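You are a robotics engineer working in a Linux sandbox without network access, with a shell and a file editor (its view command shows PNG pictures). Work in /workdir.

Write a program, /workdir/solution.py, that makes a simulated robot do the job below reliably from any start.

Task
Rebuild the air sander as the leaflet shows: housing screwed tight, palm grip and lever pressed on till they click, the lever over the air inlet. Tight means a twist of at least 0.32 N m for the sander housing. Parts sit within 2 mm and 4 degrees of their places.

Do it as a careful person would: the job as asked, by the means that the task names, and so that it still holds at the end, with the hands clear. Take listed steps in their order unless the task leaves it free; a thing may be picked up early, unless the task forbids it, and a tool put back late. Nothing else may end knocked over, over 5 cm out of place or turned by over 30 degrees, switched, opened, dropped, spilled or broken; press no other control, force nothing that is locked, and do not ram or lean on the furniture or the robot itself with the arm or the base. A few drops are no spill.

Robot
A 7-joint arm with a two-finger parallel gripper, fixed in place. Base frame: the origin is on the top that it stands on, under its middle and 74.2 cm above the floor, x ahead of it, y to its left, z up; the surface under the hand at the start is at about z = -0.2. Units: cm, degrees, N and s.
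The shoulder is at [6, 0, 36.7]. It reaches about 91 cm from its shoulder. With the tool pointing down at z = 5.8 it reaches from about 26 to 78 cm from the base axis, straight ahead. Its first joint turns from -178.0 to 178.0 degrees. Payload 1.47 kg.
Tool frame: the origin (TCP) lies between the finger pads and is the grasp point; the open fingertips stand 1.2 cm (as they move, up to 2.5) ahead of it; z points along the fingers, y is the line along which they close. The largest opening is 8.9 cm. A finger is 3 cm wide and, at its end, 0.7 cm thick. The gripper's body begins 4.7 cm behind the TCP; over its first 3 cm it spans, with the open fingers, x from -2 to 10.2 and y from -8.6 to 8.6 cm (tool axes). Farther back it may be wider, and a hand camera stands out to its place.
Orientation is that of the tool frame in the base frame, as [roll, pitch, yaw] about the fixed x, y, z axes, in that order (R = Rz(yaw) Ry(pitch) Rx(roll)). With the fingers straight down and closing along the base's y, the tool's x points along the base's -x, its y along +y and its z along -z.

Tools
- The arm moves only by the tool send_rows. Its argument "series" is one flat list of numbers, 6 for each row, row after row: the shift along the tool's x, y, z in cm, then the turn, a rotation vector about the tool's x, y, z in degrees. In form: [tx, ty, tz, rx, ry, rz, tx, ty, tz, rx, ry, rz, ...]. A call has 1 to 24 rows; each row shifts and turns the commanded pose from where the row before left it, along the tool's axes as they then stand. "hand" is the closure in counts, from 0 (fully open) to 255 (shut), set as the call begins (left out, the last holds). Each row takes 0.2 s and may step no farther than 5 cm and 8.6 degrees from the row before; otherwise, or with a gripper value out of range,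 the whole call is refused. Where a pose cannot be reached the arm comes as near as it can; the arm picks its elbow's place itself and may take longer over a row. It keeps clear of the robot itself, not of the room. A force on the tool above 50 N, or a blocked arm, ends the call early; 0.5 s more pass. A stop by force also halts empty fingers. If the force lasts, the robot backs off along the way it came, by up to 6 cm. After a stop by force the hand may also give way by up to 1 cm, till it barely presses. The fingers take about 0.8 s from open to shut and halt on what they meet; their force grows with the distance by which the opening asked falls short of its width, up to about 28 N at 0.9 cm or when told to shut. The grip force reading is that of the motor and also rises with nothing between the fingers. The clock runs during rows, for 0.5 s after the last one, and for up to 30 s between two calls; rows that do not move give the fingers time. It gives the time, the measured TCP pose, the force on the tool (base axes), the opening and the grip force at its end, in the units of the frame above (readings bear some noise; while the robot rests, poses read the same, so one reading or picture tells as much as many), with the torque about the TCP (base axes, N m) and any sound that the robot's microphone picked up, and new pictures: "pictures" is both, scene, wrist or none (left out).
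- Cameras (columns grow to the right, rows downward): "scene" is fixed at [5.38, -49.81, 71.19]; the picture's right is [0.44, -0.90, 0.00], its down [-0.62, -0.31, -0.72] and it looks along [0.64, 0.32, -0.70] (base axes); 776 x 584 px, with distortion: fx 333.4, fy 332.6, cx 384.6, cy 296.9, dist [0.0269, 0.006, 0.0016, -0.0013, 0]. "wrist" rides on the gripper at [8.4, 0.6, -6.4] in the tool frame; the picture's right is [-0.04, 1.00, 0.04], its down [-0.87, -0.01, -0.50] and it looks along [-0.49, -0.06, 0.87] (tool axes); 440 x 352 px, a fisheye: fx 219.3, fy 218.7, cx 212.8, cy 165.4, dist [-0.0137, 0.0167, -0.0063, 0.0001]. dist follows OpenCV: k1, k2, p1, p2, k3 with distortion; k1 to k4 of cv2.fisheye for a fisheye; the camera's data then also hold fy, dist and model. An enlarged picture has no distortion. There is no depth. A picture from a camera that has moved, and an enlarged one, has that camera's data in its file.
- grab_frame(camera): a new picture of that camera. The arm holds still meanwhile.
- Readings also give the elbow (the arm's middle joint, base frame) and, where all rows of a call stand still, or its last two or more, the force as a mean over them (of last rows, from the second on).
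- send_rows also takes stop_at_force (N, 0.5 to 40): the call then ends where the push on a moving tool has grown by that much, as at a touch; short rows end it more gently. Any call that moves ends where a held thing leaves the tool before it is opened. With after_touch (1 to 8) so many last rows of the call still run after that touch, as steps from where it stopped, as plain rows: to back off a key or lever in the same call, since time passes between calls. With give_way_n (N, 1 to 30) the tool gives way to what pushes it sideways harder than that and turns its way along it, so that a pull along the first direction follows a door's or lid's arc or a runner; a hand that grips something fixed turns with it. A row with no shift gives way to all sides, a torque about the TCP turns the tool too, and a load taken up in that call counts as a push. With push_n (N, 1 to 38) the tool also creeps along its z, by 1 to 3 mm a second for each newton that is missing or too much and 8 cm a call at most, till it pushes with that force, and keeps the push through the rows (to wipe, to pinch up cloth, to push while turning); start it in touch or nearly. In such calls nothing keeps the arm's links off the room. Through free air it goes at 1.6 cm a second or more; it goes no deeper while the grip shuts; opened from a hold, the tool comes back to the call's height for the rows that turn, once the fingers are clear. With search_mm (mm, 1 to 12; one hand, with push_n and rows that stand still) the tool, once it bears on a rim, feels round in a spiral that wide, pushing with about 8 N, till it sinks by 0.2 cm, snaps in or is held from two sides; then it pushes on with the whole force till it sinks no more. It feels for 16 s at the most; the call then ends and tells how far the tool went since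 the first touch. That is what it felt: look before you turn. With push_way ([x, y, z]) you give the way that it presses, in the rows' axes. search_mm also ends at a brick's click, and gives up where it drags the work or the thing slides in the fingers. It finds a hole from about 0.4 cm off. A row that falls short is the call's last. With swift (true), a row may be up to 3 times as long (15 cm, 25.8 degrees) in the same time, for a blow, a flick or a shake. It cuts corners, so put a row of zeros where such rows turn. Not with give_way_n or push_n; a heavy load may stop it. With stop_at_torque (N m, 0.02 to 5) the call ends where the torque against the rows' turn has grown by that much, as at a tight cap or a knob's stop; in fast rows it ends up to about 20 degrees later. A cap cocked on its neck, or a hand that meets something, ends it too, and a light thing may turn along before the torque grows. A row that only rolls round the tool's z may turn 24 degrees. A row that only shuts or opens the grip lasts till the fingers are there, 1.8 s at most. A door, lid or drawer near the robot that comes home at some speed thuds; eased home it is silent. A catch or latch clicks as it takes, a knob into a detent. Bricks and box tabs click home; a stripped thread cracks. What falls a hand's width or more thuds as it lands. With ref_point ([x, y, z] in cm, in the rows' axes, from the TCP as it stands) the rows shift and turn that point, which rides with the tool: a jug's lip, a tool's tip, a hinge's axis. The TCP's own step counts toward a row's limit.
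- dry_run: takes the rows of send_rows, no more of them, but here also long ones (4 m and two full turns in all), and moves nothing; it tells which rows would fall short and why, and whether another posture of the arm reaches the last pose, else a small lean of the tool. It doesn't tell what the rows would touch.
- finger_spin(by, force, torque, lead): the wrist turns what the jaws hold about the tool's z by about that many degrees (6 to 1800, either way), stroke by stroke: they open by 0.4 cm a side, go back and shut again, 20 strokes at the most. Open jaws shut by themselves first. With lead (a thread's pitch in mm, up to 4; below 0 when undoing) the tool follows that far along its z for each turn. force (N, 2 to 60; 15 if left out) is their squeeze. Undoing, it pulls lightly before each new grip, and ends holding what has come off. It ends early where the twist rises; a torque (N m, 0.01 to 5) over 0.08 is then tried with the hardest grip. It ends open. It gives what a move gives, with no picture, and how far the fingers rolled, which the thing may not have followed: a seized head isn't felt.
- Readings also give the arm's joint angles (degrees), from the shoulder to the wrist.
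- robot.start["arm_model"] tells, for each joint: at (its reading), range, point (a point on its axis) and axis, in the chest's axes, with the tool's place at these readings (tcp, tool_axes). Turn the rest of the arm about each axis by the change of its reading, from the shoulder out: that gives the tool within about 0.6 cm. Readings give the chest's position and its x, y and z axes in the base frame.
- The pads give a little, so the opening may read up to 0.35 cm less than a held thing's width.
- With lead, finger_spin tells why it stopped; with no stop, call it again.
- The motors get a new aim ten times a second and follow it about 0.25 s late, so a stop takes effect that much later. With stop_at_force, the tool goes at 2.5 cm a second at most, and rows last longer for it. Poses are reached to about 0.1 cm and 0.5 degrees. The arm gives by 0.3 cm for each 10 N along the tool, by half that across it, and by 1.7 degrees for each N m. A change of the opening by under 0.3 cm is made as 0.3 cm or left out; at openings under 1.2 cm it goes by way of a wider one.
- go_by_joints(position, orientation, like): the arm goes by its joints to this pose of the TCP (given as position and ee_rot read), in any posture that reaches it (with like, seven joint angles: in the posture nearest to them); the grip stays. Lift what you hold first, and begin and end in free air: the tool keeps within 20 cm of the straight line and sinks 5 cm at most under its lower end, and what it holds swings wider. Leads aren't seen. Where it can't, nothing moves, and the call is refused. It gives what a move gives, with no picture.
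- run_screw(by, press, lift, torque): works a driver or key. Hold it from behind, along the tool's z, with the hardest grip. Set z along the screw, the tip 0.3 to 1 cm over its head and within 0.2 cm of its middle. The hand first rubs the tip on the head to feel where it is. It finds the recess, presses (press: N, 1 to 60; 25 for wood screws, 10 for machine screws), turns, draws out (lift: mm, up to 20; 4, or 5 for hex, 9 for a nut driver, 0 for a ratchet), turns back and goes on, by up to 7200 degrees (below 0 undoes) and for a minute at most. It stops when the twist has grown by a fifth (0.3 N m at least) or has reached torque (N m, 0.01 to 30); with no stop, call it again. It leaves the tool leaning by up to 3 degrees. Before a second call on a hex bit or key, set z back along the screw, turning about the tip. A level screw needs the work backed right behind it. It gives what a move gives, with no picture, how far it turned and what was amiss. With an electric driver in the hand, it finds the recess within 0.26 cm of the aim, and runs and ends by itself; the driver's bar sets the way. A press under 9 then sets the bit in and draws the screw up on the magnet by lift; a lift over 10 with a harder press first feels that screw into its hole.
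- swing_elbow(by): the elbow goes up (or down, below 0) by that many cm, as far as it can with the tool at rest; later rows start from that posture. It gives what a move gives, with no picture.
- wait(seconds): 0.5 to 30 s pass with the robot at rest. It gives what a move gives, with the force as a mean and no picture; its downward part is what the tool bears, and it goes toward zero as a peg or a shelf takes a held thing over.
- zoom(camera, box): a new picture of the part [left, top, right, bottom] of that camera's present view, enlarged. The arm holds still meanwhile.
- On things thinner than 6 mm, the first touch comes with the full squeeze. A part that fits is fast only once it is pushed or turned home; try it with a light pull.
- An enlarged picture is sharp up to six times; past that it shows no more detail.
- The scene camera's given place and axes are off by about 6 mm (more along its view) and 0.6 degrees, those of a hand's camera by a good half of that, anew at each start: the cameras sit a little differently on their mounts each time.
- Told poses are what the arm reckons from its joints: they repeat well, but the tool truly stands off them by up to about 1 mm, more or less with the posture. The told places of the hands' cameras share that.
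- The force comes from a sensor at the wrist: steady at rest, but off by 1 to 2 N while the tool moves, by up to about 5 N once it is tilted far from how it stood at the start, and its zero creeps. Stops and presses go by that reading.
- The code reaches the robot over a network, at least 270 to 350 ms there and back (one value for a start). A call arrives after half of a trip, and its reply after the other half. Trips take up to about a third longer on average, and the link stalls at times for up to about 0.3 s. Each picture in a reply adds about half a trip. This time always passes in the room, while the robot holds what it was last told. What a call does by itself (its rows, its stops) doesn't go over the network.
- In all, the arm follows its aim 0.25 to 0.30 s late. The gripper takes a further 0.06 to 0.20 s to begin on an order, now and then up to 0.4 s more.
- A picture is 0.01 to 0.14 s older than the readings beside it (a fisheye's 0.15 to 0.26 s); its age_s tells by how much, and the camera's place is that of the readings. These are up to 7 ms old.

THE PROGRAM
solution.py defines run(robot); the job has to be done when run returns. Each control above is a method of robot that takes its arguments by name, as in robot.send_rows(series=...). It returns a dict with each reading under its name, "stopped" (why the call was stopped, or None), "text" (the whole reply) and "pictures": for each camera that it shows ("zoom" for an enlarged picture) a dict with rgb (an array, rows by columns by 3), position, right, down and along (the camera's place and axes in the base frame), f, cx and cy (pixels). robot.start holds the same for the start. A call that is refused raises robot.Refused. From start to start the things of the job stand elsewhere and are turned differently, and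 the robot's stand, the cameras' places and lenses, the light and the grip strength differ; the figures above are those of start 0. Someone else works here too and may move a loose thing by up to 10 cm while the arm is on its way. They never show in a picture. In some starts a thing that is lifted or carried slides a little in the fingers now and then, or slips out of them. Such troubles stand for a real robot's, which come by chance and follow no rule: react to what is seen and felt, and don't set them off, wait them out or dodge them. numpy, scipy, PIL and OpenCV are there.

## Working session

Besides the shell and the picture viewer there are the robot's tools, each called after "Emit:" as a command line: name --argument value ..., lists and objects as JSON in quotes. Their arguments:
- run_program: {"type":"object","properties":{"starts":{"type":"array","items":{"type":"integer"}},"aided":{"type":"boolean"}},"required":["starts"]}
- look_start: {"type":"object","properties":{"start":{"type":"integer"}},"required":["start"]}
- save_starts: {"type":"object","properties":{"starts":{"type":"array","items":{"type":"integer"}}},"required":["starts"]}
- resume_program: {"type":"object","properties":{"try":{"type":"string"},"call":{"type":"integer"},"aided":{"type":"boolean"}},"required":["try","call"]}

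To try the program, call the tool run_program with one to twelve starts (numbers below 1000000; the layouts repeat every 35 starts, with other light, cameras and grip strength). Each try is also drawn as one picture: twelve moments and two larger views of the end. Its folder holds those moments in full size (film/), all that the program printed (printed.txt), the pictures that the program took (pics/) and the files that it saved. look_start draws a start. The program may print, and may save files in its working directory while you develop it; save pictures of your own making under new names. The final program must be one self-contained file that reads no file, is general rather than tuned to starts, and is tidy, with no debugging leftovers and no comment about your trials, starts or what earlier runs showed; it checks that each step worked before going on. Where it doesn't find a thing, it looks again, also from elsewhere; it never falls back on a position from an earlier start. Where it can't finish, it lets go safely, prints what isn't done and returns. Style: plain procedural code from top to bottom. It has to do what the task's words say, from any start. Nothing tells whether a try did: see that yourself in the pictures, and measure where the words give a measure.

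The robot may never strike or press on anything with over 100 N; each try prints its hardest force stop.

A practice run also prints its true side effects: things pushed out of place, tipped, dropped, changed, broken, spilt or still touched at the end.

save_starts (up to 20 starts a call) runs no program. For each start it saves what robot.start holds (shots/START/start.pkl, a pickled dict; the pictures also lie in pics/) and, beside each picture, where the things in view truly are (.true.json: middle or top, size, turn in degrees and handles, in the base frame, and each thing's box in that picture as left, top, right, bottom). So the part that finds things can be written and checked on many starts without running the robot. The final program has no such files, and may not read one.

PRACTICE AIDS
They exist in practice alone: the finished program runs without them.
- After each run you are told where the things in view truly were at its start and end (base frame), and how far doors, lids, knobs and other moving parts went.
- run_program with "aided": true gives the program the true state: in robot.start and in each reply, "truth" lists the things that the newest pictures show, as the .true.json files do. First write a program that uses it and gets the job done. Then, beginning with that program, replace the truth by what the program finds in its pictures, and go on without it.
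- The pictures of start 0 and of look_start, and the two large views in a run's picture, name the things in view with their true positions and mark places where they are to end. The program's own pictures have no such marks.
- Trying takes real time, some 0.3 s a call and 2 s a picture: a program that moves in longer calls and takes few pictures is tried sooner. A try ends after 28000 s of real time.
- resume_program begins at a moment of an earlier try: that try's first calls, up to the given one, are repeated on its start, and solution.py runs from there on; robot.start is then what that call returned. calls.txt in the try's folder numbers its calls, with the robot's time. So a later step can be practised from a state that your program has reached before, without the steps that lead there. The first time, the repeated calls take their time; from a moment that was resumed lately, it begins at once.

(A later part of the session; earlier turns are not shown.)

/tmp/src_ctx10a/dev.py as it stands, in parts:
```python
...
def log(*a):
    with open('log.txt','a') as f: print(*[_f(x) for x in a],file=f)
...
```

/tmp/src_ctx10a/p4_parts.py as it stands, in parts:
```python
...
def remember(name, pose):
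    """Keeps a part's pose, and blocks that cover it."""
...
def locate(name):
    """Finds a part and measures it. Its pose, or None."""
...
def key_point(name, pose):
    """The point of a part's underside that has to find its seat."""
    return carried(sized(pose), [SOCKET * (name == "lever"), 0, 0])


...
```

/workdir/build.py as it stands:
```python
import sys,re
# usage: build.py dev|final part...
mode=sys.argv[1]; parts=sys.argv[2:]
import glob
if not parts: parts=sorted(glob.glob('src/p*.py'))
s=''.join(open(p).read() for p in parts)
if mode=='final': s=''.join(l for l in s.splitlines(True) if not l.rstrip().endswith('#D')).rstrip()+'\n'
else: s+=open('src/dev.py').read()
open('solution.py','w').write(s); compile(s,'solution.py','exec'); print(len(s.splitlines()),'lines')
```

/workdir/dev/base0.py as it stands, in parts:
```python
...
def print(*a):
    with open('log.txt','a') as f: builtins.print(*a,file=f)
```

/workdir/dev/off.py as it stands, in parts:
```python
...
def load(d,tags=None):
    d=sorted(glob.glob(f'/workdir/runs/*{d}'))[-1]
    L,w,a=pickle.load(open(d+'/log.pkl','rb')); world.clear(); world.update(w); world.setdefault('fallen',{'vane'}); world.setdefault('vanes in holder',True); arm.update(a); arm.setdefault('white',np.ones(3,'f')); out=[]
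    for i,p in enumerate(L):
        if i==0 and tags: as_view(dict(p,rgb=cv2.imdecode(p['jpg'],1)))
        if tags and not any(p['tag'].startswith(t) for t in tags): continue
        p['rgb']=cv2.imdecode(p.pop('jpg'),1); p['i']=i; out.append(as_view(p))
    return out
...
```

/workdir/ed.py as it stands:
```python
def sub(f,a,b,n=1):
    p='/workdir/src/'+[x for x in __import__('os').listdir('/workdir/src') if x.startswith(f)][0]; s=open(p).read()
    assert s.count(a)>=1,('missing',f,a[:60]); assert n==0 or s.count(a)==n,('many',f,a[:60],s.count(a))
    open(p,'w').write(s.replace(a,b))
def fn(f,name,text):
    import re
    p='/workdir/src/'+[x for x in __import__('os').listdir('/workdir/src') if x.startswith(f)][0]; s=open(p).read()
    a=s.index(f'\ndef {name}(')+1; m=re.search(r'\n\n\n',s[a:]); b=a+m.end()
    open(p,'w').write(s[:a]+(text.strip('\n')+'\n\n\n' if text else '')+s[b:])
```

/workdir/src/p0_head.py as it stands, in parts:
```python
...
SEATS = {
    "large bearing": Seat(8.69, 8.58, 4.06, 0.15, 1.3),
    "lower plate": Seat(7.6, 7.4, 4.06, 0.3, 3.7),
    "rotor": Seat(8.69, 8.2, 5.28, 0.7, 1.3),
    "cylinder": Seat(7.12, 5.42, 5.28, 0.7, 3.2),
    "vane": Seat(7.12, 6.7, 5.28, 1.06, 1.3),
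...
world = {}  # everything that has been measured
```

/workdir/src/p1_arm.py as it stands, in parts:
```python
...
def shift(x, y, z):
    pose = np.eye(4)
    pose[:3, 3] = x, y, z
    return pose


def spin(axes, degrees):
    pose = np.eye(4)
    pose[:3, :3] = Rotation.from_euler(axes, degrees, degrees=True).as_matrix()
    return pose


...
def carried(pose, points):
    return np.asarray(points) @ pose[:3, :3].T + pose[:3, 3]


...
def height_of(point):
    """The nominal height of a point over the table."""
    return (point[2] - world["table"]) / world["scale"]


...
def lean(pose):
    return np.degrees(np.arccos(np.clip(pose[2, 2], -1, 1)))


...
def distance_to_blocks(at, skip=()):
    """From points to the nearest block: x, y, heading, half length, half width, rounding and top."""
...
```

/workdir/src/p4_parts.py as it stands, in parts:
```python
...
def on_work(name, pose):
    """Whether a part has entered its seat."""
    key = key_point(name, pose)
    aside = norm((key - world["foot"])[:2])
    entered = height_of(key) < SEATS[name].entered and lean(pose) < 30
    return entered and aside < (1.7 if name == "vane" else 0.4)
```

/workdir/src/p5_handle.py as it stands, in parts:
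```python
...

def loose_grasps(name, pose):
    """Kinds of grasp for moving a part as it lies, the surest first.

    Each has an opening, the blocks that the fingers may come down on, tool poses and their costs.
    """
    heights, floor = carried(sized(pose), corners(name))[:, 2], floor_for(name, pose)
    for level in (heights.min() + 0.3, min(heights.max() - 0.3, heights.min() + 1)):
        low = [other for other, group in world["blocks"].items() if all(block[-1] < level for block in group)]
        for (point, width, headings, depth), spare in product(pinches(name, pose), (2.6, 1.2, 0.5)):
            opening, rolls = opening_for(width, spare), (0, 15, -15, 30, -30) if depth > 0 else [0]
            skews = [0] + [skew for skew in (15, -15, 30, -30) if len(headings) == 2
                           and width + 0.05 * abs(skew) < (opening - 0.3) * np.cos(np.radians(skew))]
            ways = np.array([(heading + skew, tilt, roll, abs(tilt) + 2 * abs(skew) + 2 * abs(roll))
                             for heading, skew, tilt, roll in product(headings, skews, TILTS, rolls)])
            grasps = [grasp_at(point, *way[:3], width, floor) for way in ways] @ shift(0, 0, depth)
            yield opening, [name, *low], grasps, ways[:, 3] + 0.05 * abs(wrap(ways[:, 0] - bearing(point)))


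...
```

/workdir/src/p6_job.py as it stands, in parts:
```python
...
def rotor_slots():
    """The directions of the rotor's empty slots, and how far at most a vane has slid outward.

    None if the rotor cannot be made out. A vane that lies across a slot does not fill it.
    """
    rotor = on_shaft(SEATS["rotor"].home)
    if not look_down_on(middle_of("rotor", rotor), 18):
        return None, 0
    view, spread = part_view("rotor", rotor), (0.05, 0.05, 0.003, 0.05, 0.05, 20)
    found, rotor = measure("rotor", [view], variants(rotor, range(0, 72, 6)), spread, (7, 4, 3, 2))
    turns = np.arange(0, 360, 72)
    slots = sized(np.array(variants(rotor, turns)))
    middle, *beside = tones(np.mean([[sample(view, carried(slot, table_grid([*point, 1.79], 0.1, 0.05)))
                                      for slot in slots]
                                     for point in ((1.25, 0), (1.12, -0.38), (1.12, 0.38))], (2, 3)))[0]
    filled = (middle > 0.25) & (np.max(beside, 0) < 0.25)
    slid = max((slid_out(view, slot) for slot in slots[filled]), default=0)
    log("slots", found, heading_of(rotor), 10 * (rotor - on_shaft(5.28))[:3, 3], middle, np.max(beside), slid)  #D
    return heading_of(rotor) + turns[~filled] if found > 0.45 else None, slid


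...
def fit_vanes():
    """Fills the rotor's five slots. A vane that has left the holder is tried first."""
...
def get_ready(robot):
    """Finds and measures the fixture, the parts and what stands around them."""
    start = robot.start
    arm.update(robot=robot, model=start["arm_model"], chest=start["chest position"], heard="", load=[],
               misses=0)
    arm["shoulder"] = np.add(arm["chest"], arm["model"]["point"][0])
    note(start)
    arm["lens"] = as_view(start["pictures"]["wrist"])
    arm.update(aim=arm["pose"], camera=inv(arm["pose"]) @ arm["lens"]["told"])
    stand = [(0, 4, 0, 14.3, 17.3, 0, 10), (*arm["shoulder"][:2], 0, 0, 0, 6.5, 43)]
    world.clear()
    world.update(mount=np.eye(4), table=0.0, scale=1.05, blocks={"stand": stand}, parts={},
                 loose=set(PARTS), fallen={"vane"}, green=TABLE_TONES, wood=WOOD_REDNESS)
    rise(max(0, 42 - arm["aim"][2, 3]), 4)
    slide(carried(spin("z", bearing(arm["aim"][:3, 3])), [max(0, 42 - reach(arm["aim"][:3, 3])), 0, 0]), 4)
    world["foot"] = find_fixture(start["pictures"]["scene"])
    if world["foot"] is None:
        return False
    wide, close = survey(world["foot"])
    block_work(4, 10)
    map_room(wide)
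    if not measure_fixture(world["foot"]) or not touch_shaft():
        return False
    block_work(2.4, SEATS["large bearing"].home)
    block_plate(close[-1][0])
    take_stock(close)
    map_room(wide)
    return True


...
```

View /workdir/runs/063_start452/film.png

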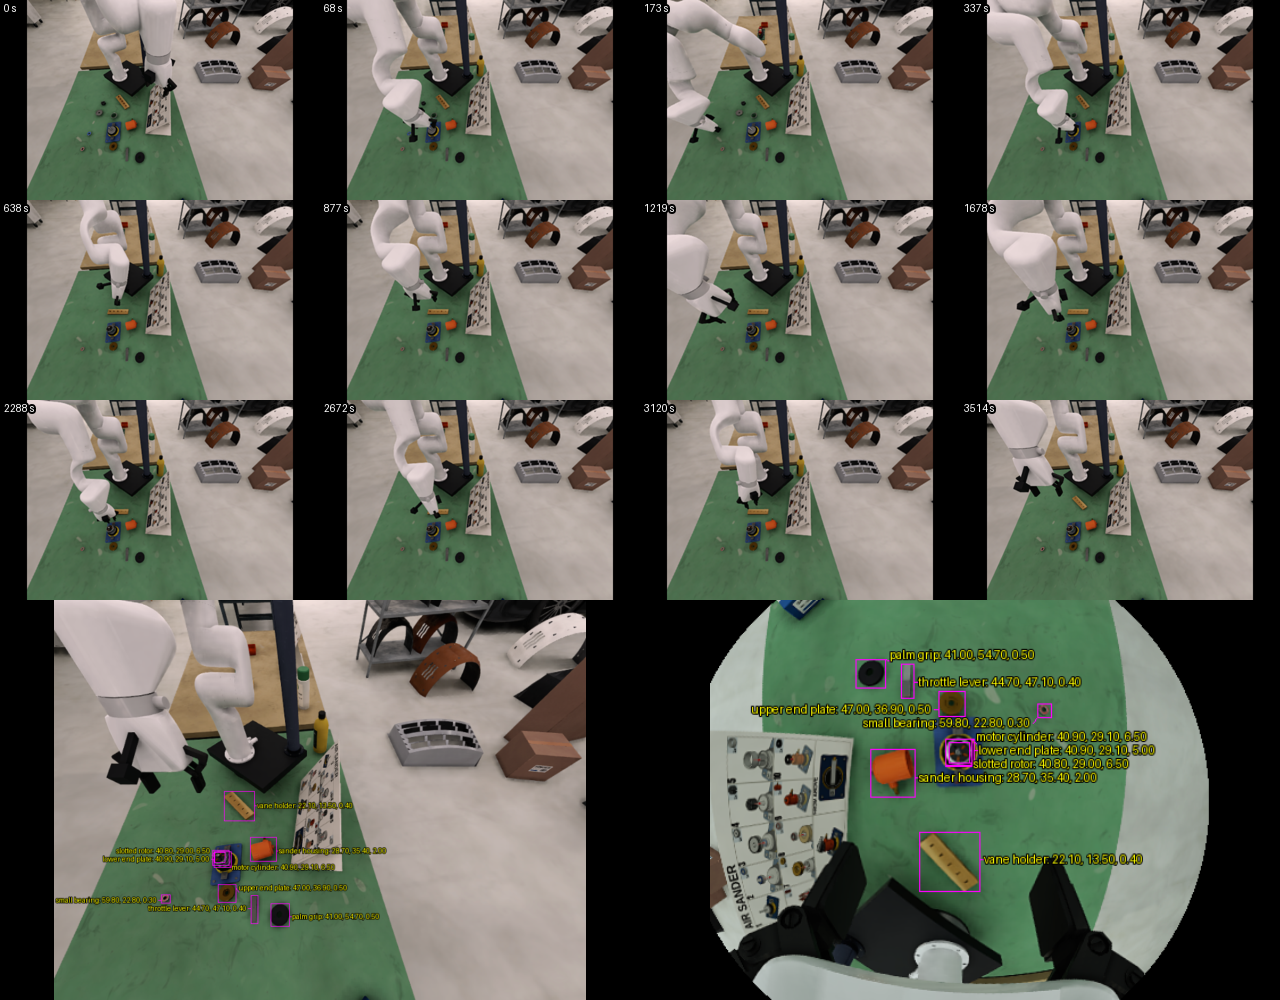

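```bash
cd /workdir && python3 - <<'E'
import re
L=open('runs/063_start452/log.txt').read().split('\n')
best=None
for l in L:
    if l.startswith('fit vane'):
        w=l.split(); m=float(w[3])+.3*float(w[2])
        if best is None or m>best[0]: best=(m,l)
    if l.startswith(('spot vane','move vane','slots')):
        if best: print('   ',round(best[0],2),best[1]); best=None
        print(l[:110])
E
```

```text
slots 0.858 1.056 [-0.074 -0.455  0.001] [0.058 0.058 0.037 0.046 0.05 ] 0.065 0
slots 0.865 74.167 [ 0.211 -0.027  0.001] [0.062 0.032 0.81  0.053 0.061] 0.068 0.020
slots 0.884 2.125 [ 0.035 -0.006  0.001] [0.057 0.061 0.046 0.812 0.056] 0.065 0.017
slots 0.858 1.830 [-0.023  0.299  0.001] [0.057 0.055 0.026 0.815 0.806] 0.064 0.028
slots 0.897 73.846 [-0.083  0.288  0.001] [0.049 0.033 0.809 0.806 0.058] 0.062 0.027
spot vane 0.943 [41.228 27.898  8.502] 0.000
    0.76 fit vane 0.707 0.543 2.240 6.838 TRUE err [-0.7  0.2 16.9] yaw 2 tilt 0
move vane cost 62.978 opening 3.451
slots 0.884 1.830 [-0.179  0.3    0.001] [0.064 0.055 0.033 0.816 0.808] 0.063 0.027
spot vane 0.922 [41.228 27.898  8.502] 0.000
    0.75 fit vane 0.707 0.535 1.724 6.845 TRUE err [-0.9  0.1 16.9] yaw 3 tilt 0
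move vane cost 63.010 opening 3.451
slots 0.858 73.817 [0.043 0.265 0.001] [0.054 0.036 0.818 0.801 0.053] 0.069 0.025
spot vane 0.934 [41.228 27.898  8.502] 0.000
    0.74 fit vane 0.698 0.528 1.769 6.855 TRUE err [-0.7  0.1 17. ] yaw 2 tilt 0
move vane cost 63.021 opening 3.451
slots 0.890 1.812 [0.1   0.117 0.001] [0.057 0.059 0.025 0.815 0.804] 0.064 0.024
spot vane 0.955 [41.228 27.898  8.502] 0.000
    0.79 fit vane 0.691 0.585 4.612 5.791 TRUE err [-1.1 -0.   5.9] yaw 0 tilt 0
spot vane 0.906 [39.978 28.398  8.502] 0.000
    0.8 fit vane 0.749 0.571 2.642 7.127 TRUE err [-1.3 -0.  20.1] yaw 1 tilt 0
move vane cost 0.108 opening 2.908
slots 0.858 1.834 [-0.05   0.065  0.001] [0.061 0.055 0.035 0.811 0.805] 0.064 0.030
slots 0.839 2.771 [ 0.072 -0.323  0.001] [0.058 0.06  0.81  0.821 0.805] 0.062 0.014
spot vane 0.940 [41.228 27.898  8.502] 0.000
    0.79 fit vane 0.656 0.596 3.624 5.614 TRUE err [ 0.1 -0.5  4. ] yaw 2 tilt 0
spot vane 0.925 [39.853 29.648  8.502] 0.000
    0.77 fit vane 0.694 0.559 3.692 5.604 TRUE err [ 0.3 -0.6  3.9] yaw 3 tilt 0
spot vane 0.884 [39.978 28.273  8.502] 0.000
    0.81 fit vane 0.690 0.603 4.821 5.545 TRUE err [ 0.3 -0.5  3.3] yaw 1 tilt 0
spot vane 0.266 [40.728 29.398  7.973] 90.000
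    0.81 fit vane 0.693 0.598 3.122 5.643 TRUE err [ 0.2 -0.6  4.3] yaw 1 tilt 0
spot vane 0.252 [41.728 27.148  7.973] 90.000
    0.79 fit vane 0.687 0.586 3.975 5.569 TRUE err [ 0.  -0.4  3.5] yaw 5 tilt 0
spot vane 0.928 [37.077 23.97   0.343] 90.000
    1.04 fit vane 0.867 0.779 89.324 0.587 TRUE err [-0.6 -0.3  0.9] yaw 10 tilt 90
move vane cost 47.693 opening 4.508
slots 0.890 2.764 [ 0.135 -0.209  0.001] [0.055 0.055 0.817 0.819 0.808] 0.067 0.010
spot vane 0.943 [36.763 24.425  0.343] 90.000
    1.03 fit vane 0.844 0.780 100.252 0.658 TRUE err [ 0.2 -0.5  3.2] yaw -58 tilt 90
move vane cost 37.732 opening 4.508
slots 0.871 2.721 [ 0.221 -0.587  0.001] [0.056 0.055 0.811 0.822 0.804] 0.062 0.012
spot vane 0.920 [36.944 24.346  0.343] 90.000
    1.04 fit vane 0.870 0.782 79.480 0.639 TRUE err [ 0.2 -0.4  3. ] yaw -59 tilt 90
move vane cost 8.479 opening 4.508
slots 0.871 2.776 [-0.017 -0.448  0.001] [0.055 0.059 0.811 0.816 0.802] 0.061 0.016
spot vane 0.934 [36.566 24.614  0.343] 90.000
    1.04 fit vane 0.851 0.780 80.634 0.686 TRUE err [-0.1 -0.5  3.4] yaw 34 tilt 90
move vane cost 8.494 opening 4.508
slots 0.852 2.753 [-0.055 -0.487  0.001] [0.056 0.056 0.812 0.813 0.803] 0.064 0.015
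slots 0.826 2.671 [-0.488 -0.074  0.001] [0.794 0.06  0.808 0.821 0.809] 0.056 0.050
spot vane 0.948 [41.228 27.898  8.502] 0.000
    0.75 fit vane 0.667 0.552 3.653 5.637 TRUE err [-0.4 -0.4  4.2] yaw 3 tilt 0
spot vane 0.947 [41.978 29.023  8.502] 0.000
    0.83 fit vane 0.702 0.624 2.114 5.643 TRUE err [-0.5 -0.6  4.2] yaw 3 tilt 0
spot vane 0.926 [39.853 29.648  8.502] 0.000
    0.82 fit vane 0.712 0.603 2.976 5.526 TRUE err [ 0.1 -0.4  3. ] yaw 2 tilt 0
spot vane 0.883 [39.853 28.273  8.502] 0.000
    0.78 fit vane 0.704 0.564 4.301 5.579 TRUE err [-0.2 -0.3  3.6] yaw 1 tilt 0
spot vane 0.275 [41.728 27.148  7.973] 90.000
    0.78 fit vane 0.690 0.573 4.152 5.514 TRUE err [-0.1  0.   2.9] yaw 6 tilt 0
spot vane 0.915 [36.466 24.458  0.343] 90.000
    1.02 fit vane 0.847 0.767 80.653 0.666 TRUE err [-0.3 -0.4  3.2] yaw -11 tilt 90
move vane cost 8.484 opening 4.508
slots 0.858 2.711 [-0.253 -0.004  0.001] [0.797 0.06  0.805 0.825 0.801] 0.061 0.048
spot vane 0.932 [36.698 24.564  0.343] 90.000
    1.04 fit vane 0.874 0.777 81.316 0.620 TRUE err [ 0.  -0.3  2.6] yaw -67 tilt 90
move vane cost 30.511 opening 4.508
slots 0.826 2.659 [-0.527 -0.126  0.001] [0.798 0.061 0.802 0.823 0.808] 0.061 0.048
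spot vane 0.921 [36.602 24.571  0.343] 90.000
    1.04 fit vane 0.864 0.780 81.322 0.651 TRUE err [-0.  -0.3  2.9] yaw 48 tilt 90
move vane cost 8.504 opening 4.508
slots 0.845 2.659 [-0.359 -0.179  0.001] [0.793 0.057 0.805 0.82  0.805] 0.056 0.053
spot vane 0.924 [36.599 24.568  0.343] 90.000
    1.04 fit vane 0.875 0.781 81.163 0.675 TRUE err [ 0.  -0.5  3.2] yaw 47 tilt 90
move vane cost 8.500 opening 4.508
slots 0.858 2.671 [-0.323 -0.071  0.001] [0.796 0.057 0.81  0.815 0.809] 0.062 0.048
spot vane 0.915 [36.73  24.552  0.343] 90.000
    1.05 fit vane 0.888 0.779 81.127 0.683 TRUE err [ 0.1 -0.4  3.3] yaw 48 tilt 90
move vane cost 30.508 opening 4.508
slots 0.845 2.672 [-0.407 -0.003  0.001] [0.798 0.05  0.806 0.82  0.811] 0.058 0.047
spot vane 0.933 [36.607 24.563  0.343] 90.000
    1.03 fit vane 0.864 0.770 81.181 0.712 TRUE err [-0.2 -0.4  3.6] yaw 47 tilt 90
move vane cost 18.498 opening 4.508
slots 0.852 2.701 [-0.544 -0.141  0.001] [0.796 0.061 0.809 0.82  0.806] 0.063 0.048
spot vane 0.911 [36.578 24.557  0.343] 90.000
    1.04 fit vane 0.887 0.775 81.450 0.702 TRUE err [-0.2 -0.5  3.4] yaw 48 tilt 90
move vane cost 20.512 opening 4.508
slots 0.852 2.669 [-0.426 -0.194  0.001] [0.798 0.061 0.809 0.812 0.803] 0.058 0.049
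spot vane 0.909 [36.577 24.552  0.343] 90.000
    1.04 fit vane 0.881 0.776 81.258 0.672 TRUE err [-0.1 -0.6  3.2] yaw 48 tilt 90
move vane cost 37.742 opening 4.508
slots 0.826 2.681 [-0.829 -0.08   0.001] [0.8   0.058 0.809 0.818 0.804] 0.063 0.049
spot vane 0.935 [36.837 24.542  0.343] 90.000
    1.08 fit vane 0.889 0.817 81.868 0.580 TRUE err [0.2 0.4 2.1] yaw -58 tilt 90
move vane cost 10.452 opening 4.508
slots 0.832 2.706 [-0.531 -0.259  0.001] [0.8   0.054 0.807 0.817 0.8  ] 0.061 0.047
spot vane 0.948 [36.575 24.689  0.343] 90.000
    1.08 fit vane 0.885 0.815 82.408 0.676 TRUE err [-0.1  0.3  3. ] yaw 36 tilt 90
move vane cost 20.453 opening 4.508
slots 0.839 2.676 [-0.447 -0.024  0.001] [0.797 0.055 0.808 0.822 0.805] 0.061 0.047
spot vane 0.921 [36.715 24.63   0.343] 90.000
    1.08 fit vane 0.880 0.815 82.235 0.610 TRUE err [0.1 0.4 2.3] yaw -61 tilt 90
move vane cost 50.296 opening 4.508
slots 0.845 2.724 [-0.304 -0.008  0.001] [0.801 0.057 0.804 0.819 0.802] 0.057 0.048
spot vane 0.932 [36.613 24.761  0.343] 90.000
    1.1 fit vane 0.878 0.833 83.109 0.610 TRUE err [ 0.2 -0.4  2.2] yaw -76 tilt 90
move vane cost 30.485 opening 4.508
slots 0.852 2.679 [-0.389 -0.308  0.001] [0.8   0.058 0.808 0.822 0.811] 0.063 0.048
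spot vane 0.945 [36.772 24.631  0.343] 90.000
    1.11 fit vane 0.892 0.845 83.690 0.622 TRUE err [-0.1  0.4  2.2] yaw -76 tilt 90
move vane cost 18.539 opening 4.508
slots 0.845 2.681 [-0.514 -0.005  0.001] [0.801 0.058 0.809 0.824 0.812] 0.057 0.045
spot vane 0.957 [36.688 24.638  0.343] 90.000
    1.12 fit vane 0.886 0.852 83.792 0.680 TRUE err [-0.5  0.1  2.8] yaw 36 tilt 90
move vane cost 10.461 opening 4.508
slots 0.852 2.663 [-0.503 -0.187  0.001] [0.804 0.062 0.813 0.825 0.81 ] 0.064 0.049
spot vane 0.943 [36.774 24.609  0.343] 90.000
    1.13 fit vane 0.895 0.857 83.648 0.570 TRUE err [-0.1  0.3  1.7] yaw 36 tilt 90
move vane cost 50.288 opening 4.508
slots 0.852 2.671 [-0.481  0.03   0.001] [0.808 0.058 0.807 0.818 0.809] 0.063 0.046
spot vane 0.939 [36.56  24.876  0.343] 90.000
    1.15 fit vane 0.925 0.875 84.721 0.524 TRUE err [-0.3  0.2  1. ] yaw 85 tilt 90
move vane cost 60.255 opening 4.508
slots 0.839 2.686 [-0.478 -0.158  0.001] [0.795 0.06  0.812 0.822 0.798] 0.063 0.050
spot vane 0.947 [36.569 24.818  0.343] 90.000
    1.16 fit vane 0.919 0.882 84.556 0.587 TRUE err [-0.4 -0.2  1.7] yaw 82 tilt 90
move vane cost 18.496 opening 4.508
slots 0.852 2.683 [-0.385 -0.133  0.001] [0.801 0.058 0.809 0.819 0.811] 0.061 0.048
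spot vane 0.909 [36.685 24.65   0.343] 90.000
    1.14 fit vane 0.890 0.869 85.578 0.583 TRUE err [-0.1 -0.1  1.5] yaw 54 tilt 90
move vane cost 10.484 opening 4.508
slots 0.852 2.655 [-0.369 -0.143  0.001] [0.799 0.055 0.811 0.821 0.81 ] 0.060 0.049
spot vane 0.931 [36.693 24.687  0.343] 90.000
    1.16 fit vane 0.917 0.880 85.481 0.558 TRUE err [ 0.1 -0.1  1.2] yaw 53 tilt 90
move vane cost 60.259 opening 4.508
slots 0.832 2.705 [-0.333  0.146  0.001] [0.797 0.06  0.81  0.822 0.805] 0.058 0.050
spot vane 0.933 [36.581 24.815  0.343] 90.000
    1.16 fit vane 0.898 0.887 85.903 0.633 TRUE err [-0.   0.   1.9] yaw -39 tilt 90
move vane cost 30.501 opening 4.508
slots 0.852 2.670 [-0.616 -0.096  0.001] [0.8   0.059 0.804 0.814 0.8  ] 0.062 0.051
spot vane 0.919 [36.723 24.676  0.343] 90.000
    1.17 fit vane 0.904 0.896 86.536 0.567 TRUE err [-0.4 -0.3  1.1] yaw 43 tilt 90
move vane cost 10.473 opening 4.508
slots 0.858 2.713 [-0.404 -0.299  0.001] [0.801 0.066 0.811 0.823 0.808] 0.065 0.050
spot vane 0.941 [36.761 24.665  0.343] 90.000
    1.16 fit vane 0.915 0.890 86.302 0.599 TRUE err [-0.8 -0.1  1.5] yaw 40 tilt 90
move vane cost 20.468 opening 4.508
slots 0.858 2.688 [-0.431 -0.212  0.001] [0.794 0.056 0.811 0.821 0.802] 0.066 0.051
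spot vane 0.929 [36.719 24.693  0.343] 90.000
    1.16 fit vane 0.927 0.882 86.192 0.542 TRUE err [0.2 0.1 0.9] yaw 43 tilt 90
move vane cost 18.544 opening 4.508
slots 0.819 2.697 [-0.39  -0.045  0.001] [0.8   0.061 0.812 0.818 0.8  ] 0.058 0.049
spot vane 0.927 [36.716 24.705  0.343] 90.000
    1.17 fit vane 0.923 0.896 86.108 0.542 TRUE err [ 0.3 -0.1  0.9] yaw 42 tilt 90
move vane cost 18.533 opening 4.508
slots 0.852 2.681 [-0.449  0.072  0.001] [0.794 0.055 0.812 0.822 0.802] 0.065 0.048
spot vane 0.941 [36.733 24.693  0.343] 90.000
    1.16 fit vane 0.907 0.885 86.442 0.640 TRUE err [0.1 0.  1.9] yaw 46 tilt 90
move vane cost 30.465 opening 4.508
slots 0.826 2.692 [-0.445 -0.065  0.001] [0.799 0.06  0.811 0.819 0.81 ] 0.062 0.052
spot vane 0.916 [36.713 24.703  0.343] 90.000
    1.17 fit vane 0.908 0.894 86.095 0.585 TRUE err [ 0.3 -0.   1.4] yaw 42 tilt 90
move vane cost 10.464 opening 4.508
```

```bash
cd /workdir && grep -n -A14 "move vane cost 8.479\|move vane cost 47.693\|move vane cost 10.464\|move vane cost 60.255" runs/063_start452/log.txt | cut -c1-190; python3 - <<'E'
import pickle,cv2,numpy as np
L,w,a=pickle.load(open('runs/063_start452/log.pkl','rb'))
I=[i for i,p in enumerate(L) if 'rough' in p and p['rough'][0]=='vane' and p['rough'][1][2,3]<3]
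ims=[]
for i in (I[0],I[1],I[-1]):
    ims.append(np.vstack([cv2.resize(cv2.imdecode(L[j]['jpg'],1)[...,::-1],(380,380)) for j in L[i]['rough'][2]]))
cv2.imwrite('v/a.png',np.hstack(ims)); print(w['table'],w['scale'],w['blocks']['plate'],w['blocks']['bolts'],w['blocks']['clamps'])
E
```

```text
1036:move vane cost 47.693 opening 4.508
1037-#676 1297.0 send [30.91, 24.62, 21.42] F [0.2, -0.8, 0.6] Tz 0.010 w 4.480 {'hand': 126} 
1038-travel [37.074 24.044  7.918] ends [6.606 2.33 ] gap 2.000 via 0
1039-#677 1298.8 go_b [37.09, 24.0, 7.89] F [0.1, -0.5, 0.5] Tz -0.030 w 4.480 [ 42  21  -2 136  -6  32 161] 
1040-#678 1299.9 send [37.04, 24.12, 7.0] F [0.2, -0.4, 0.5] Tz -0.010 w 4.480  
1041-#679 1302.6 send [37.11, 24.11, 3.42] F [0.1, -0.5, 0.7] Tz -0.010 w 4.480 {'stop_at_force': 4} 
1042-#680 1304.9 send [36.78, 24.28, 3.46] F [-4.4, 2.1, 3.4] Tz -0.010 w 2.210 {'hand': 255} 
1043-#681 1306.4 send [36.77, 24.29, 3.47] F [5.1, 9.9, -28.6] Tz -0.250 w 2.210  
1044-EV stuck
1045-#682 1308.9 send [36.77, 24.29, 3.46] F [0.3, -0.6, 0.7] Tz -0.020 w 3.460 {'hand': 157} 
1046-#683 1310.2 send [37.04, 24.06, 7.96] F [0.1, -0.6, 0.5] Tz -0.020 w 3.460  
1047-#684 1312.0 send [37.04, 24.09, 7.92] F [0.2, -0.6, 0.5] Tz -0.030 w 8.900 {'hand': 0} 
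1048-travel [35.999 25.195 15.659] ends [3.153 5.198] gap 2.000 via 14
1049-#685 1313.4 go_b [37.07, 24.09, 13.95] F [0.1, -0.6, 0.8] Tz -0.020 w 8.900 [ 40  11  -1 137  -6  41 161] 
1050-#686 1316.0 go_b [36.55, 25.17, 14.1] F [0.0, -0.5, 0.4] Tz 0.000 w 8.900 [ 32   5   8 148  -5  22  82] 
--
1142:move vane cost 8.479 opening 4.508
1143-#742 1430.1 send [30.81, 24.89, 21.41] F [0.2, -0.7, 0.5] Tz 0.010 w 4.480 {'hand': 126} 
1144-travel [36.816 24.364  7.75 ] ends [6.613 2.713] gap 2.000 via 0
1145-#743 1431.9 go_b [36.84, 24.36, 7.74] F [0.4, -0.5, 0.5] Tz -0.010 w 4.480 [ 39  18  -1 145   0  17 169] 
1146-#744 1433.0 send [36.78, 24.32, 6.88] F [0.1, -0.6, 0.4] Tz -0.020 w 4.480  
1147-#745 1436.3 send [36.75, 24.46, 2.81] F [-0.7, 0.4, 1.0] Tz -0.010 w 4.480 {'stop_at_force': 4} stopped in row 11: TOUCH
1148-#746 1437.4 send [36.79, 24.4, 2.88] F [-1.0, 1.1, -0.4] Tz -0.010 w 4.450  
1149-#747 1439.5 send [36.63, 24.54, 3.02] F [-2.7, 1.3, 3.8] Tz -0.020 w 2.050 {'hand': 255} 
1150-#748 1441.0 send [36.63, 24.55, 3.03] F [7.5, 9.9, -30.6] Tz -0.340 w 2.050  
1151-EV stuck
1152-#749 1443.7 send [36.63, 24.55, 3.03] F [0.2, -0.4, 0.5] Tz -0.010 w 3.200 {'hand': 162} 
1153-#750 1445.0 send [36.73, 24.32, 7.68] F [0.3, -0.3, 0.2] Tz -0.010 w 3.200  
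1154-#751 1447.0 send [36.76, 24.32, 7.7] F [0.3, -0.3, 0.3] Tz -0.020 w 8.900 {'hand': 0} 
1155-travel [35.999 25.195 15.659] ends [4.004 5.198] gap 2.000 via 14
1156-#752 1448.4 go_b [36.7, 24.34, 13.95] F [0.5, -0.4, 0.6] Tz -0.020 w 8.900 [ 52   7 -13 145   4  28 167] 
--
2204:move vane cost 60.255 opening 4.508
2205-#1401 2795.5 send [30.33, 25.34, 21.41] F [0.3, -1.0, 0.9] Tz 0.030 w 4.480 {'hand': 126} 
2206-travel [36.458 24.743  8.042] ends [6.702 1.403] gap 1.203 via 0
2207-#1402 2798.4 go_b [31.36, 29.69, 13.26] F [0.3, -0.4, 1.1] Tz 0.010 w 4.480 [ 46   5   2 159  -8  -2  86] 
2208-#1403 2801.1 go_b [36.46, 24.76, 8.02] F [0.1, -0.5, 0.8] Tz 0.030 w 4.480 [ 43  26   0 162   7 -38   2] 
2209-#1404 2802.2 send [36.45, 24.72, 7.13] F [0.1, -0.4, 0.9] Tz 0.020 w 4.480  
2210-#1405 2805.4 send [36.47, 24.68, 3.25] F [-0.2, -0.8, 2.2] Tz 0.030 w 4.480 {'stop_at_force': 4} stopped in row 12: TOUCH
2211-#1406 2806.5 send [36.45, 24.67, 3.34] F [1.4, -1.7, 0.7] Tz 0.040 w 4.480  
2212-#1407 2808.5 send [36.4, 24.74, 3.4] F [-1.2, -1.6, 1.1] Tz 0.450 w 2.300 {'hand': 255} 
2213-#1408 2810.0 send [36.42, 24.74, 3.44] F [6.6, 3.2, -25.9] Tz 0.490 w 2.300  
2214-EV stuck
2215-#1409 2812.7 send [36.41, 24.73, 3.44] F [0.3, -0.5, 0.8] Tz 0.040 w 3.490 {'hand': 154} 
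2216-#1410 2814.0 send [36.4, 24.69, 8.02] F [0.3, -0.6, 1.1] Tz 0.040 w 3.490  
2217-#1411 2815.8 send [36.43, 24.69, 8.01] F [0.2, -0.5, 0.8] Tz 0.030 w 8.830 {'hand': 0} 
2218-travel [35.999 25.195 15.659] ends [3.014 5.198] gap 2.000 via 0
--
2735:move vane cost 10.464 opening 4.508
2736-#1732 3436.5 send [30.53, 25.19, 21.44] F [0.5, -0.6, 1.1] Tz -0.010 w 4.510 {'hand': 126} 
2737-travel [36.824 24.807  7.916] ends [6.702 2.068] gap 1.868 via 0
2738-#1733 3439.6 go_b [31.88, 28.06, 14.96] F [0.5, -0.3, 1.2] Tz -0.010 w 4.510 [ 48   1  -1 154   1  18  70] 
2739-#1734 3442.6 go_b [36.81, 24.82, 7.95] F [0.5, -0.5, 0.9] Tz 0.000 w 4.510 [ 42  18   1 151  23   2 -28] 
2740-#1735 3443.7 send [36.79, 24.83, 6.97] F [0.4, -0.5, 1.3] Tz 0.000 w 4.510  
2741-#1736 3447.1 send [36.85, 24.89, 3.05] F [0.5, -0.4, 1.4] Tz 0.010 w 4.510 {'stop_at_force': 4} stopped in row 12: TOUCH
2742-#1737 3448.1 send [36.91, 24.78, 3.13] F [0.6, -0.5, 0.9] Tz 0.010 w 4.510  
2743-#1738 3450.2 send [36.91, 24.85, 3.22] F [-1.3, 0.2, 1.6] Tz -0.430 w 2.050 {'hand': 255} 
2744-#1739 3451.7 send [36.92, 24.86, 3.23] F [8.7, 7.1, -27.1] Tz -0.340 w 1.980  
2745-EV stuck
2746-#1740 3454.2 send [36.93, 24.87, 3.23] F [0.3, -0.4, 1.0] Tz -0.010 w 3.200 {'hand': 164} 
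2747-#1741 3455.5 send [36.84, 24.81, 7.85] F [0.4, -0.3, 0.9] Tz -0.020 w 3.200  
2748-===== end
2749-#1742 3457.3 send [36.85, 24.83, 7.84] F [0.5, -0.3, 0.7] Tz -0.020 w 8.900 {'hand': 0} 
-0.0818147014023809 1.0685789085042772 [(np.float64(40.853039070316), np.float64(29.023405930919115), np.float64(45.00000000000001), np.float64(6.892333959852588), np.float64(4.755176142844034), np.float64(0.0), np.float64(0.5059036982749716)), (np.float64(40.853039070316), np.float64(29.023405930919115), np.float64(45.00000000000001), np.float64(0.0), np.float64(0.0), np.float64(3.793455125190184), np.float64(0.6661905345506131))] [(np.float64(39.3040603158216), np.float64(22.411911247101543), np.float64(45.00000000000001), np.float64(0.0), np.float64(0.0), np.float64(0.4808605088269247), np.float64(0.8799063162514685)), (np.float64(34.24154438649843), np.float64(27.47442717642471), np.float64(45.00000000000001), np.float64(0.0), np.float64(0.0), np.float64(0.4808605088269247), np.float64(0.8799063162514685)), (np.float64(47.46453375413357), np.float64(30.572384685413518), np.float64(45.00000000000001), np.float64(0.0), np.float64(0.0), np.float64(0.4808605088269247), np.float64(0.8799063162514685)), (np.float64(42.4020178248104), np.float64(35.63490061473669), np.float64(45.00000000000001), np.float64(0.0), np.float64(0.0), np.float64(0.4808605088269247), np.float64(0.8799063162514685))] [(np.float64(40.853039070316), np.float64(29.023405930919115), np.float64(45.00000000000001), np.float64(6.037470833049166), np.float64(0.983092595823935), np.float64(0.0), np.float64(2.162201006456601)), (np.float64(40.853039070316), np.float64(29.023405930919115), np.float64(45.00000000000001), np.float64(0.0), np.float64(0.0), np.float64(3.3125946163632594), np.float64(2.269058897307029))]
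```

View /workdir/v/a.png

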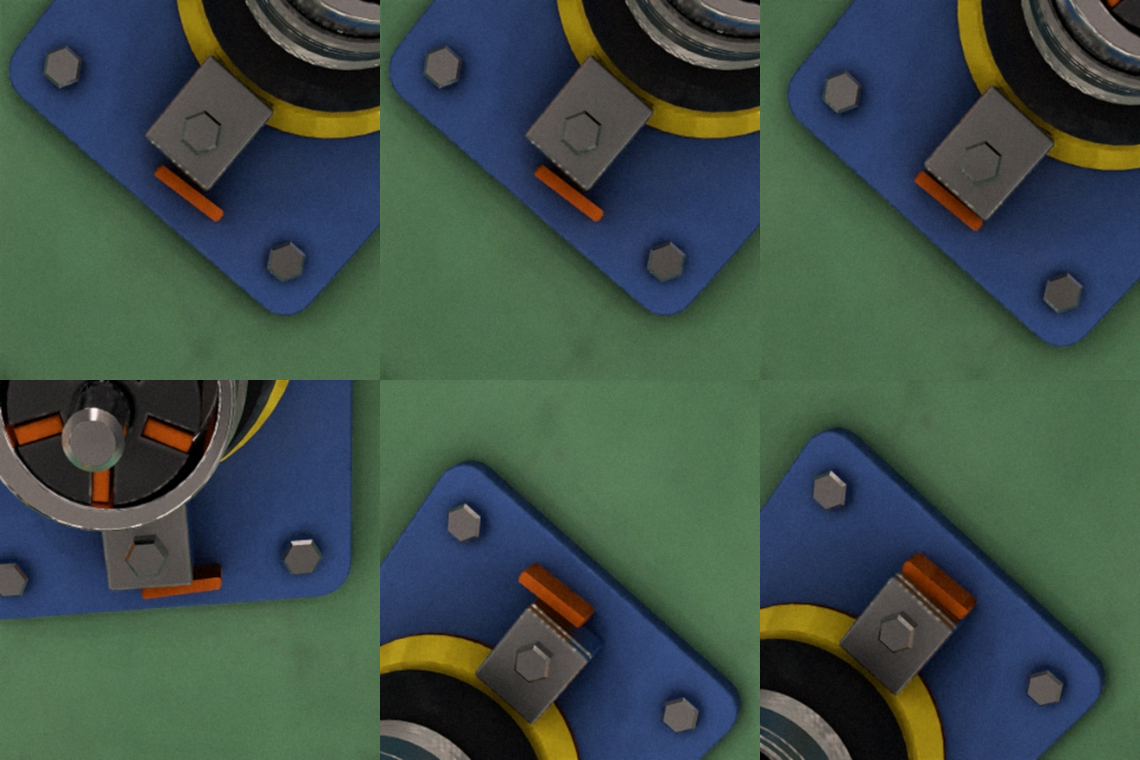

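```bash
cd /workdir && cat dev/res.py; cat src/x_drop.py; ls -t /tmp/*.py dev/*.py | head -12; sed -n 668,676p runs/063_start452/calls.txt | cut -c1-100
```

```text
# res.py TRY bodyfile [nodev]: builds a solution.py for resume_program, with the world of that try
import sys,glob,base64,zlib,pickle,subprocess
exec(open('dev/off.py').read())
VERB[0]=0
L=loadw(sys.argv[1]); lens={k:v for k,v in arm['lens'].items() if k in('model','dist','f','fy','cx','cy','told')}; lens['rgb']=np.zeros((352,440,3),'u1')
w=dict(world); w['room']=(np.minimum(w['room'],15)*4).round().astype('i1'); w.pop('views',0); w['floor']=w['floor'][66,66]
blob=base64.b64encode(zlib.compress(pickle.dumps((w,{k:arm[k] for k in('model','chest','shoulder','camera','white')},lens)),9)).decode()
subprocess.run(['python3','build.py','dev']); s=open('solution.py').read()
body=open(sys.argv[2]).read()
s=s.replace('_run=run\n',f'''def _run(robot):
    import base64,zlib
    w,a,lens=_pk.loads(zlib.decompress(base64.b64decode("{blob}")))
    world.update(w); world['room']=w['room']/4.; world['floor']=table_grid(w['floor'],66,ROOM_CELL); arm.update(a,lens=lens,robot=robot,heard='',load=[],tag='res',misses=0)
    note(robot.start); arm['aim']=arm['pose']
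'''+''.join('    '+l for l in body.splitlines(True)))
open('solution.py','w').write(s); compile(s,'s','exec'); print(len(s))
def _true(name, near=None):
    T=[t for t in arm.get('truth') or [] if t['name']==_TN.get(name,name)]
    if name=='vane':
        H=world['parts']['holder']
        T=[t for t in T if all(norm(np.subtract(t['centre'],c))>.4 for c in _old) and not (t['tilt']<8 and abs(carried(inv(H),t['centre'])[1])<.5)]
    return T[0] if T else None
_old=[]
def _shots(name,place):
    arm['tag']='drop '+name
    place=np.r_[place[:2],world['table']+1]
    look_down_on(place,30); close_view(place,14); t=_true(name)
    if t is None: look_down_on(place,46); whole_view(); t=_true(name)
    log('EV DROP',name,None if t is None else (t['tilt'],round(t['centre'][2]-world['table'],1),round(norm((t['centre']-place)[:2]),1),round(norm((t['centre']-world['foot'])[:2]),1)))
    if t is None: return None
    c=np.array(t['centre']); 
    if name=='vane': _old.append(c)
    arm['tag']='fallen '+name
    P=shift(*c-[0,0,PARTS[name].height/2])
    for apart in (0,14,14):
        if look_down_on(c,28,apart): part_view(name,P)
    if name!='vane': remember(name,P)
    return t
def _drop(name,rng,tilted):
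    if name=='vane':
        holder=locate('holder'); poses=standing_vanes(holder) if holder is not None else []
        if not poses: return
        G=np.array([working_grasps('vane',p)[0] for p in poses]); b=best_of(G,abs(wrap(heading_of(G)-bearing(G[:,:3,3]))),1.5,['holder'])
        if b is None: return
        held=pick_up(name,poses[b],G[b],1.5)
    else:
        pose=locate(name)
        if pose is None: return
        w,G,C=next(loose_grasps(name,pose)); b=best_of(G,C,opening_for(w),[name])
        if b is None: return
        held=pick_up(name,pose,G[b],opening_for(w))
    if held is None: return
    a,f=arm['pose'][:3,3].copy(),world['foot']; u=rng.random()
    if tilted:
        p=free_places(name,shift(*a[:2],world['table']))[0][:3,3]
        travel(shift(*p[:2],world['table']+rng.uniform(14,18))@pointing_down(bearing(p),rng.choice([85,100,110,120]))) or travel(shift(*p[:2],world['table']+14)@pointing_down(bearing(p),85))
        let_go()
    elif u<.2 and name=='vane': let_go()
    elif u<.6:
        travel(shift(*f[:2]+rng.normal(0,.1,2)+(name=='vane')*rng.normal(0,1,2),world['table']+14)@pointing_down(bearing(f))@shift(rng.choice([0,1.5,3]),0,0)); let_go()
    else:
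        s=rng.uniform(.3,.8); p=a+(f-a)*s
        travel(shift(*p[:2],world['table']+14)@pointing_down(bearing(p))); d=(f-a)*[1,1,0]
        slide(d/norm(d)*6,1.5,hand=counts(arm['width']+1.2)); arm['load']=[]
    return _shots(name,arm['pose'][:3,3])
def run(robot):
    rng=np.random.default_rng(int(abs(robot.start['position'][0]*1000+robot.start['position'][1]*100)))
    arm['tag']='finding'
    if not get_ready(robot): return
    names=['large bearing','lower plate','rotor','cylinder','upper plate','small bearing','palm grip','lever']
    if rng.random()<.5:
        arm['tag']='build'
        fit_disc("large bearing", 28); fit_disc("lower plate", -5); fit_disc("rotor", -5, bearing(world["foot"]) + np.arange(36, 360, 72)); fit_disc("cylinder", -5)
        names=names[4:]
    for _ in range(5): _drop('vane',rng,False)
    ok=[]
    for n in names:
        t=_drop(n,rng,False)
        if t and t['tilt']<3 and t['centre'][2]-world['table']<1.1: ok.append(n)
    for n in ok: _drop(n,rng,True)
/tmp/b5.py
/tmp/b4.py
dev/t70.py
dev/t69.py
/tmp/b3.py
/tmp/b2.py
/tmp/b1.py
/tmp/final2.py
dev/t68.py
dev/t67.py
dev/t66.py
dev/t65.py
668 1276.1 s zoom
669 1279.0 s go_by_joints
670 1280.3 s wait
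671 1280.7 s zoom
672 1286.6 s go_by_joints
673 1289.3 s go_by_joints
674 1290.6 s wait
675 1290.9 s zoom
676 1297.0 s send_rows
```

```bash
cd /workdir && python3 - <<'E'
from ed import *
sub('p4','''    """Whether a part has entered its seat."""
    key = key_point(name, pose)
    aside = norm((key - world["foot"])[:2])
    entered = height_of(key) < SEATS[name].entered and lean(pose) < 30
    return entered and aside < (1.7 if name == "vane" else 0.4)
''','''    """Whether a part has entered its seat. What shows over a filled slot is the vane in that slot."""
    key = key_point(name, pose)
    aside, *from_slots = norm((key - [world["foot"], *world["filled"]])[:, :2], axis=1)
    entered = height_of(key) < SEATS[name].entered or min(from_slots, default=1) < 0.4
    return entered and lean(pose) < 30 and aside < (1.7 if name == "vane" else 0.4)
''')
sub('p6','''    slid = max((slid_out''','''    world["filled"] = [carried(slot, [1.1, 0, 0]) for slot in slots[filled]]
    slid = max((slid_out''')
sub('p6','blocks={"stand": stand}, parts={},','blocks={"stand": stand}, parts={}, filled=[],')
sub('p5','''def loose_grasps(name, pose):''','''def clear_of_blocks(point, heading):
    """Where to pinch a vane: shifted along the fingers' width, till nothing else lies between them."""
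    steps, along = np.linspace(-1.7, 1.7, 35), spin("z", heading)[:3, 0]
    taken = distance_to_blocks(point + np.outer(steps, along) + [0, 0, 0.35], ["vane"]) == 0
    return point - np.clip(0.1 * np.sign(steps[taken]).sum(), -1.45, 1.45) * along


def loose_grasps(name, pose):''')
sub('p5','''            skews = [0] + [skew''','''            point = clear_of_blocks(point, headings[0]) if name == "vane" else point
            skews = [0] + [skew''')
E
cat /tmp/b5.py; cat > /tmp/b6.py <<'E'
world["filled"]=[]; world["blocks"].pop("vane",None); world["parts"]["vane"]=shift(37,25,world["table"])
remember("holder", locate("holder")) if 0 else 0
print(fit_vanes())
E
grep -n "^#139[0-9] \|^#138[0-9] " runs/063_start452/log.txt | cut -c1-120 | head -20; python3 dev/res.py 063_start452 /tmp/b6.py
```

```text
tip=[0,0,fingertip(2.4)]
for step in (0.25,0.25,0.5,0.5,0.1,0.1):
    way=(7.48-height_of(carried(arm['pose'],tip)))*world['scale']; n=int(np.ceil(-way/step))
    r=send([[0,0,-way/n,0,0,0]]*n,stop_at_force=3); print(step,r['position'],r['ft_force'],r['stopped'][:70])
    arm['aim']=arm['pose']; rise(1.5)
2167:#1380 2754.6 go_b [36.03, 25.15, 15.66] F [0.4, -0.5, 0.8] Tz 0.010 w 8.900 [ 45  -1  -6 160  -1   2   1] 
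2168:#1381 2755.9 wait [36.0, 25.18, 15.63] F [0.3, -0.3, 0.7] Tz 0.000 w 8.900  
2169:#1382 pic 308 zoom vanes
2172:#1383 2760.0 go_b [24.58, 24.14, 21.02] F [0.1, -0.6, 0.8] Tz 0.000 w 8.900 [ 59 -16   3 155 -21  50 126] 
2173:#1384 2761.3 wait [24.59, 24.14, 21.01] F [0.1, -0.6, 0.7] Tz 0.000 w 8.900  
2174:#1385 pic 309 zoom vanes
2176:#1386 pic 310 zoom vanes
2178:#1387 2766.8 go_b [30.59, 21.43, 22.26] F [0.1, -0.4, 0.9] Tz -0.010 w 8.900 [ 42 -14   0 149   0  51   0] 
2179:#1388 2768.1 wait [30.59, 21.44, 22.26] F [0.2, -0.5, 0.9] Tz -0.020 w 8.900  
2180:#1389 pic 311 zoom vanes
2184:#1390 2771.5 go_b [35.86, 18.49, 21.08] F [0.3, -0.1, 0.9] Tz 0.010 w 8.900 [ 26 -17   0 158  29  32 -82] 
2185:#1391 2772.8 wait [35.84, 18.51, 21.07] F [0.2, -0.1, 1.1] Tz 0.010 w 8.900  
2186:#1392 pic 312 zoom vanes
2188:#1393 pic 313 zoom vanes
2190:#1394 2778.4 go_b [38.76, 26.84, 22.12] F [0.3, -0.4, 0.8] Tz -0.030 w 8.900 [ 34   4   6 130   0  52   0] 
2191:#1395 2779.7 wait [38.76, 26.83, 22.12] F [0.2, -0.4, 0.9] Tz -0.020 w 8.900  
2192:#1396 pic 314 zoom vanes
2197:#1397 2785.8 go_b [35.03, 25.68, 22.01] F [0.1, -0.5, 0.8] Tz 0.000 w 8.900 [ 35  -6  10 144 -13  43  86] 
2198:#1398 2788.5 go_b [30.32, 25.33, 21.42] F [0.3, -0.7, 0.9] Tz 0.020 w 8.900 [ 49 -16   3 157 -25  34 171] 
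2199:#1399 2789.8 wait [30.33, 25.34, 21.42] F [0.2, -0.8, 0.9] Tz 0.020 w 8.900  
1916 lines
3491891
```

Emit:
resume_program --try "063_start452" --call 1381 --aided true

```text
start 452: the program ran to its end; ended at 3474 s after 354 calls; force stops 0; side effects: none; picture: runs/064_start452/film.png
truly, at the start (base frame, cm): large bearing middle [52.0, 17.3, 0.3], turned -34.0 degrees; lower end plate middle [38.2, 9.0, 0.6], turned -82.0 degrees; slotted rotor middle [30.9, 4.0, 0.8], turned 31.0 degrees; motor cylinder middle [32.8, 20.1, 0.8], turned -59.0 degrees; upper end plate middle [47.0, 36.9, 0.5], turned -33.0 degrees; small bearing middle [59.8, 22.8, 0.3], turned 118.0 degrees; sander housing middle [28.7, 35.4, 2.0], turned -124.0 degrees; palm grip middle [41.0, 54.7, 0.5], turned 91.0 degrees; throttle lever middle [44.7, 47.1, 0.4], turned 45.0 degrees; leaflet middle [6.6, 43.9, 12.4], turned 34.0 degrees
truly, at the end (base frame, cm): lower end plate middle [40.9, 29.1, 5.0], turned -65.0 degrees; slotted rotor middle [40.9, 29.0, 6.5], turned 74.0 degrees; motor cylinder middle [40.9, 29.1, 6.5], turned -35.0 degrees; rotor vane middle [42.0, 29.1, 6.5], turned 0.0 degrees; rotor vane middle [41.2, 30.1, 6.5], turned 72.0 degrees; rotor vane middle [41.3, 27.9, 6.5], turned 110.0 degrees; rotor vane middle [39.9, 29.7, 6.5], turned -33.0 degrees; rotor vane middle [39.9, 28.3, 6.5], turned 37.0 degrees; upper end plate middle [47.0, 36.9, 0.5], turned -33.0 degrees; small bearing middle [59.8, 22.8, 0.3], turned 118.0 degrees; sander housing middle [28.7, 35.4, 2.0], turned -124.0 degrees; palm grip middle [41.0, 54.7, 0.5], turned 91.0 degrees; throttle lever middle [44.7, 47.1, 0.4], turned 45.0 degrees; vane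 holder middle [28.5, 19.4, 0.4], turned 129.0 degrees; leaflet middle [6.6, 43.9, 12.4], turned 34.0 degrees
True
```

```bash
cd /workdir; ls runs | tail -3; grep -n "EV\|move vane\|insert\|'hand': 255" runs/064_start452/log.txt | cut -c1-150
```

```text
063_start453
063_start454
064_start452
54:move vane cost 30.534 opening 4.508
64:#39 2840.5 send [35.65, 23.43, 3.54] F [4.5, -2.2, 1.1] Tz 0.010 w 1.950 {'hand': 255} 
66:EV stuck
109:move vane cost 30.522 opening 4.508
119:#74 2913.7 send [35.69, 23.53, 3.41] F [3.7, -2.5, 1.1] Tz -0.090 w 1.980 {'hand': 255} 
121:EV stuck
164:move vane cost 30.520 opening 4.508
174:#109 2987.3 send [35.65, 23.47, 3.06] F [2.7, -2.6, 1.0] Tz -0.360 w 1.980 {'hand': 255} 
176:EV stuck
219:move vane cost 30.499 opening 4.508
230:#145 3062.8 send [35.64, 23.43, 3.04] F [-1.1, -0.5, 3.2] Tz 0.080 w 1.980 {'hand': 255} 
232:EV stuck
275:move vane cost 30.497 opening 4.508
286:#181 3137.7 send [35.67, 23.49, 3.04] F [0.5, -1.8, 0.8] Tz -0.090 w 1.980 {'hand': 255} 
288:EV stuck
331:move vane cost 37.752 opening 4.508
338:#213 3202.3 send [35.71, 23.54, 2.91] F [0.5, -0.8, 1.0] Tz -0.010 w 0.000 {'hand': 255} 
339:EV nogrip
369:move vane cost 102.685 opening 2.908
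377:#238 3251.7 send [34.47, 26.0, 3.45] F [-1.7, -4.5, 3.3] Tz 0.030 w 0.290 {'hand': 255} 
418:EV tip
425:#271 3318.2 send [48.24, 12.39, 2.56] F [0.6, 0.1, 1.4] Tz 0.070 w 0.290 {'hand': 255} 
430:EV lost
462:EV tip
470:#300 3373.6 send [49.67, 11.6, 2.41] F [0.8, 0.1, 1.1] Tz 0.070 w 0.830 {'hand': 255} 
519:#334 3437.8 send [46.17, 10.31, 3.51] F [0.4, -0.2, 1.2] Tz -0.010 w 0.290 {'hand': 255} 
532:insert vane 6.053 (0, 0)
```

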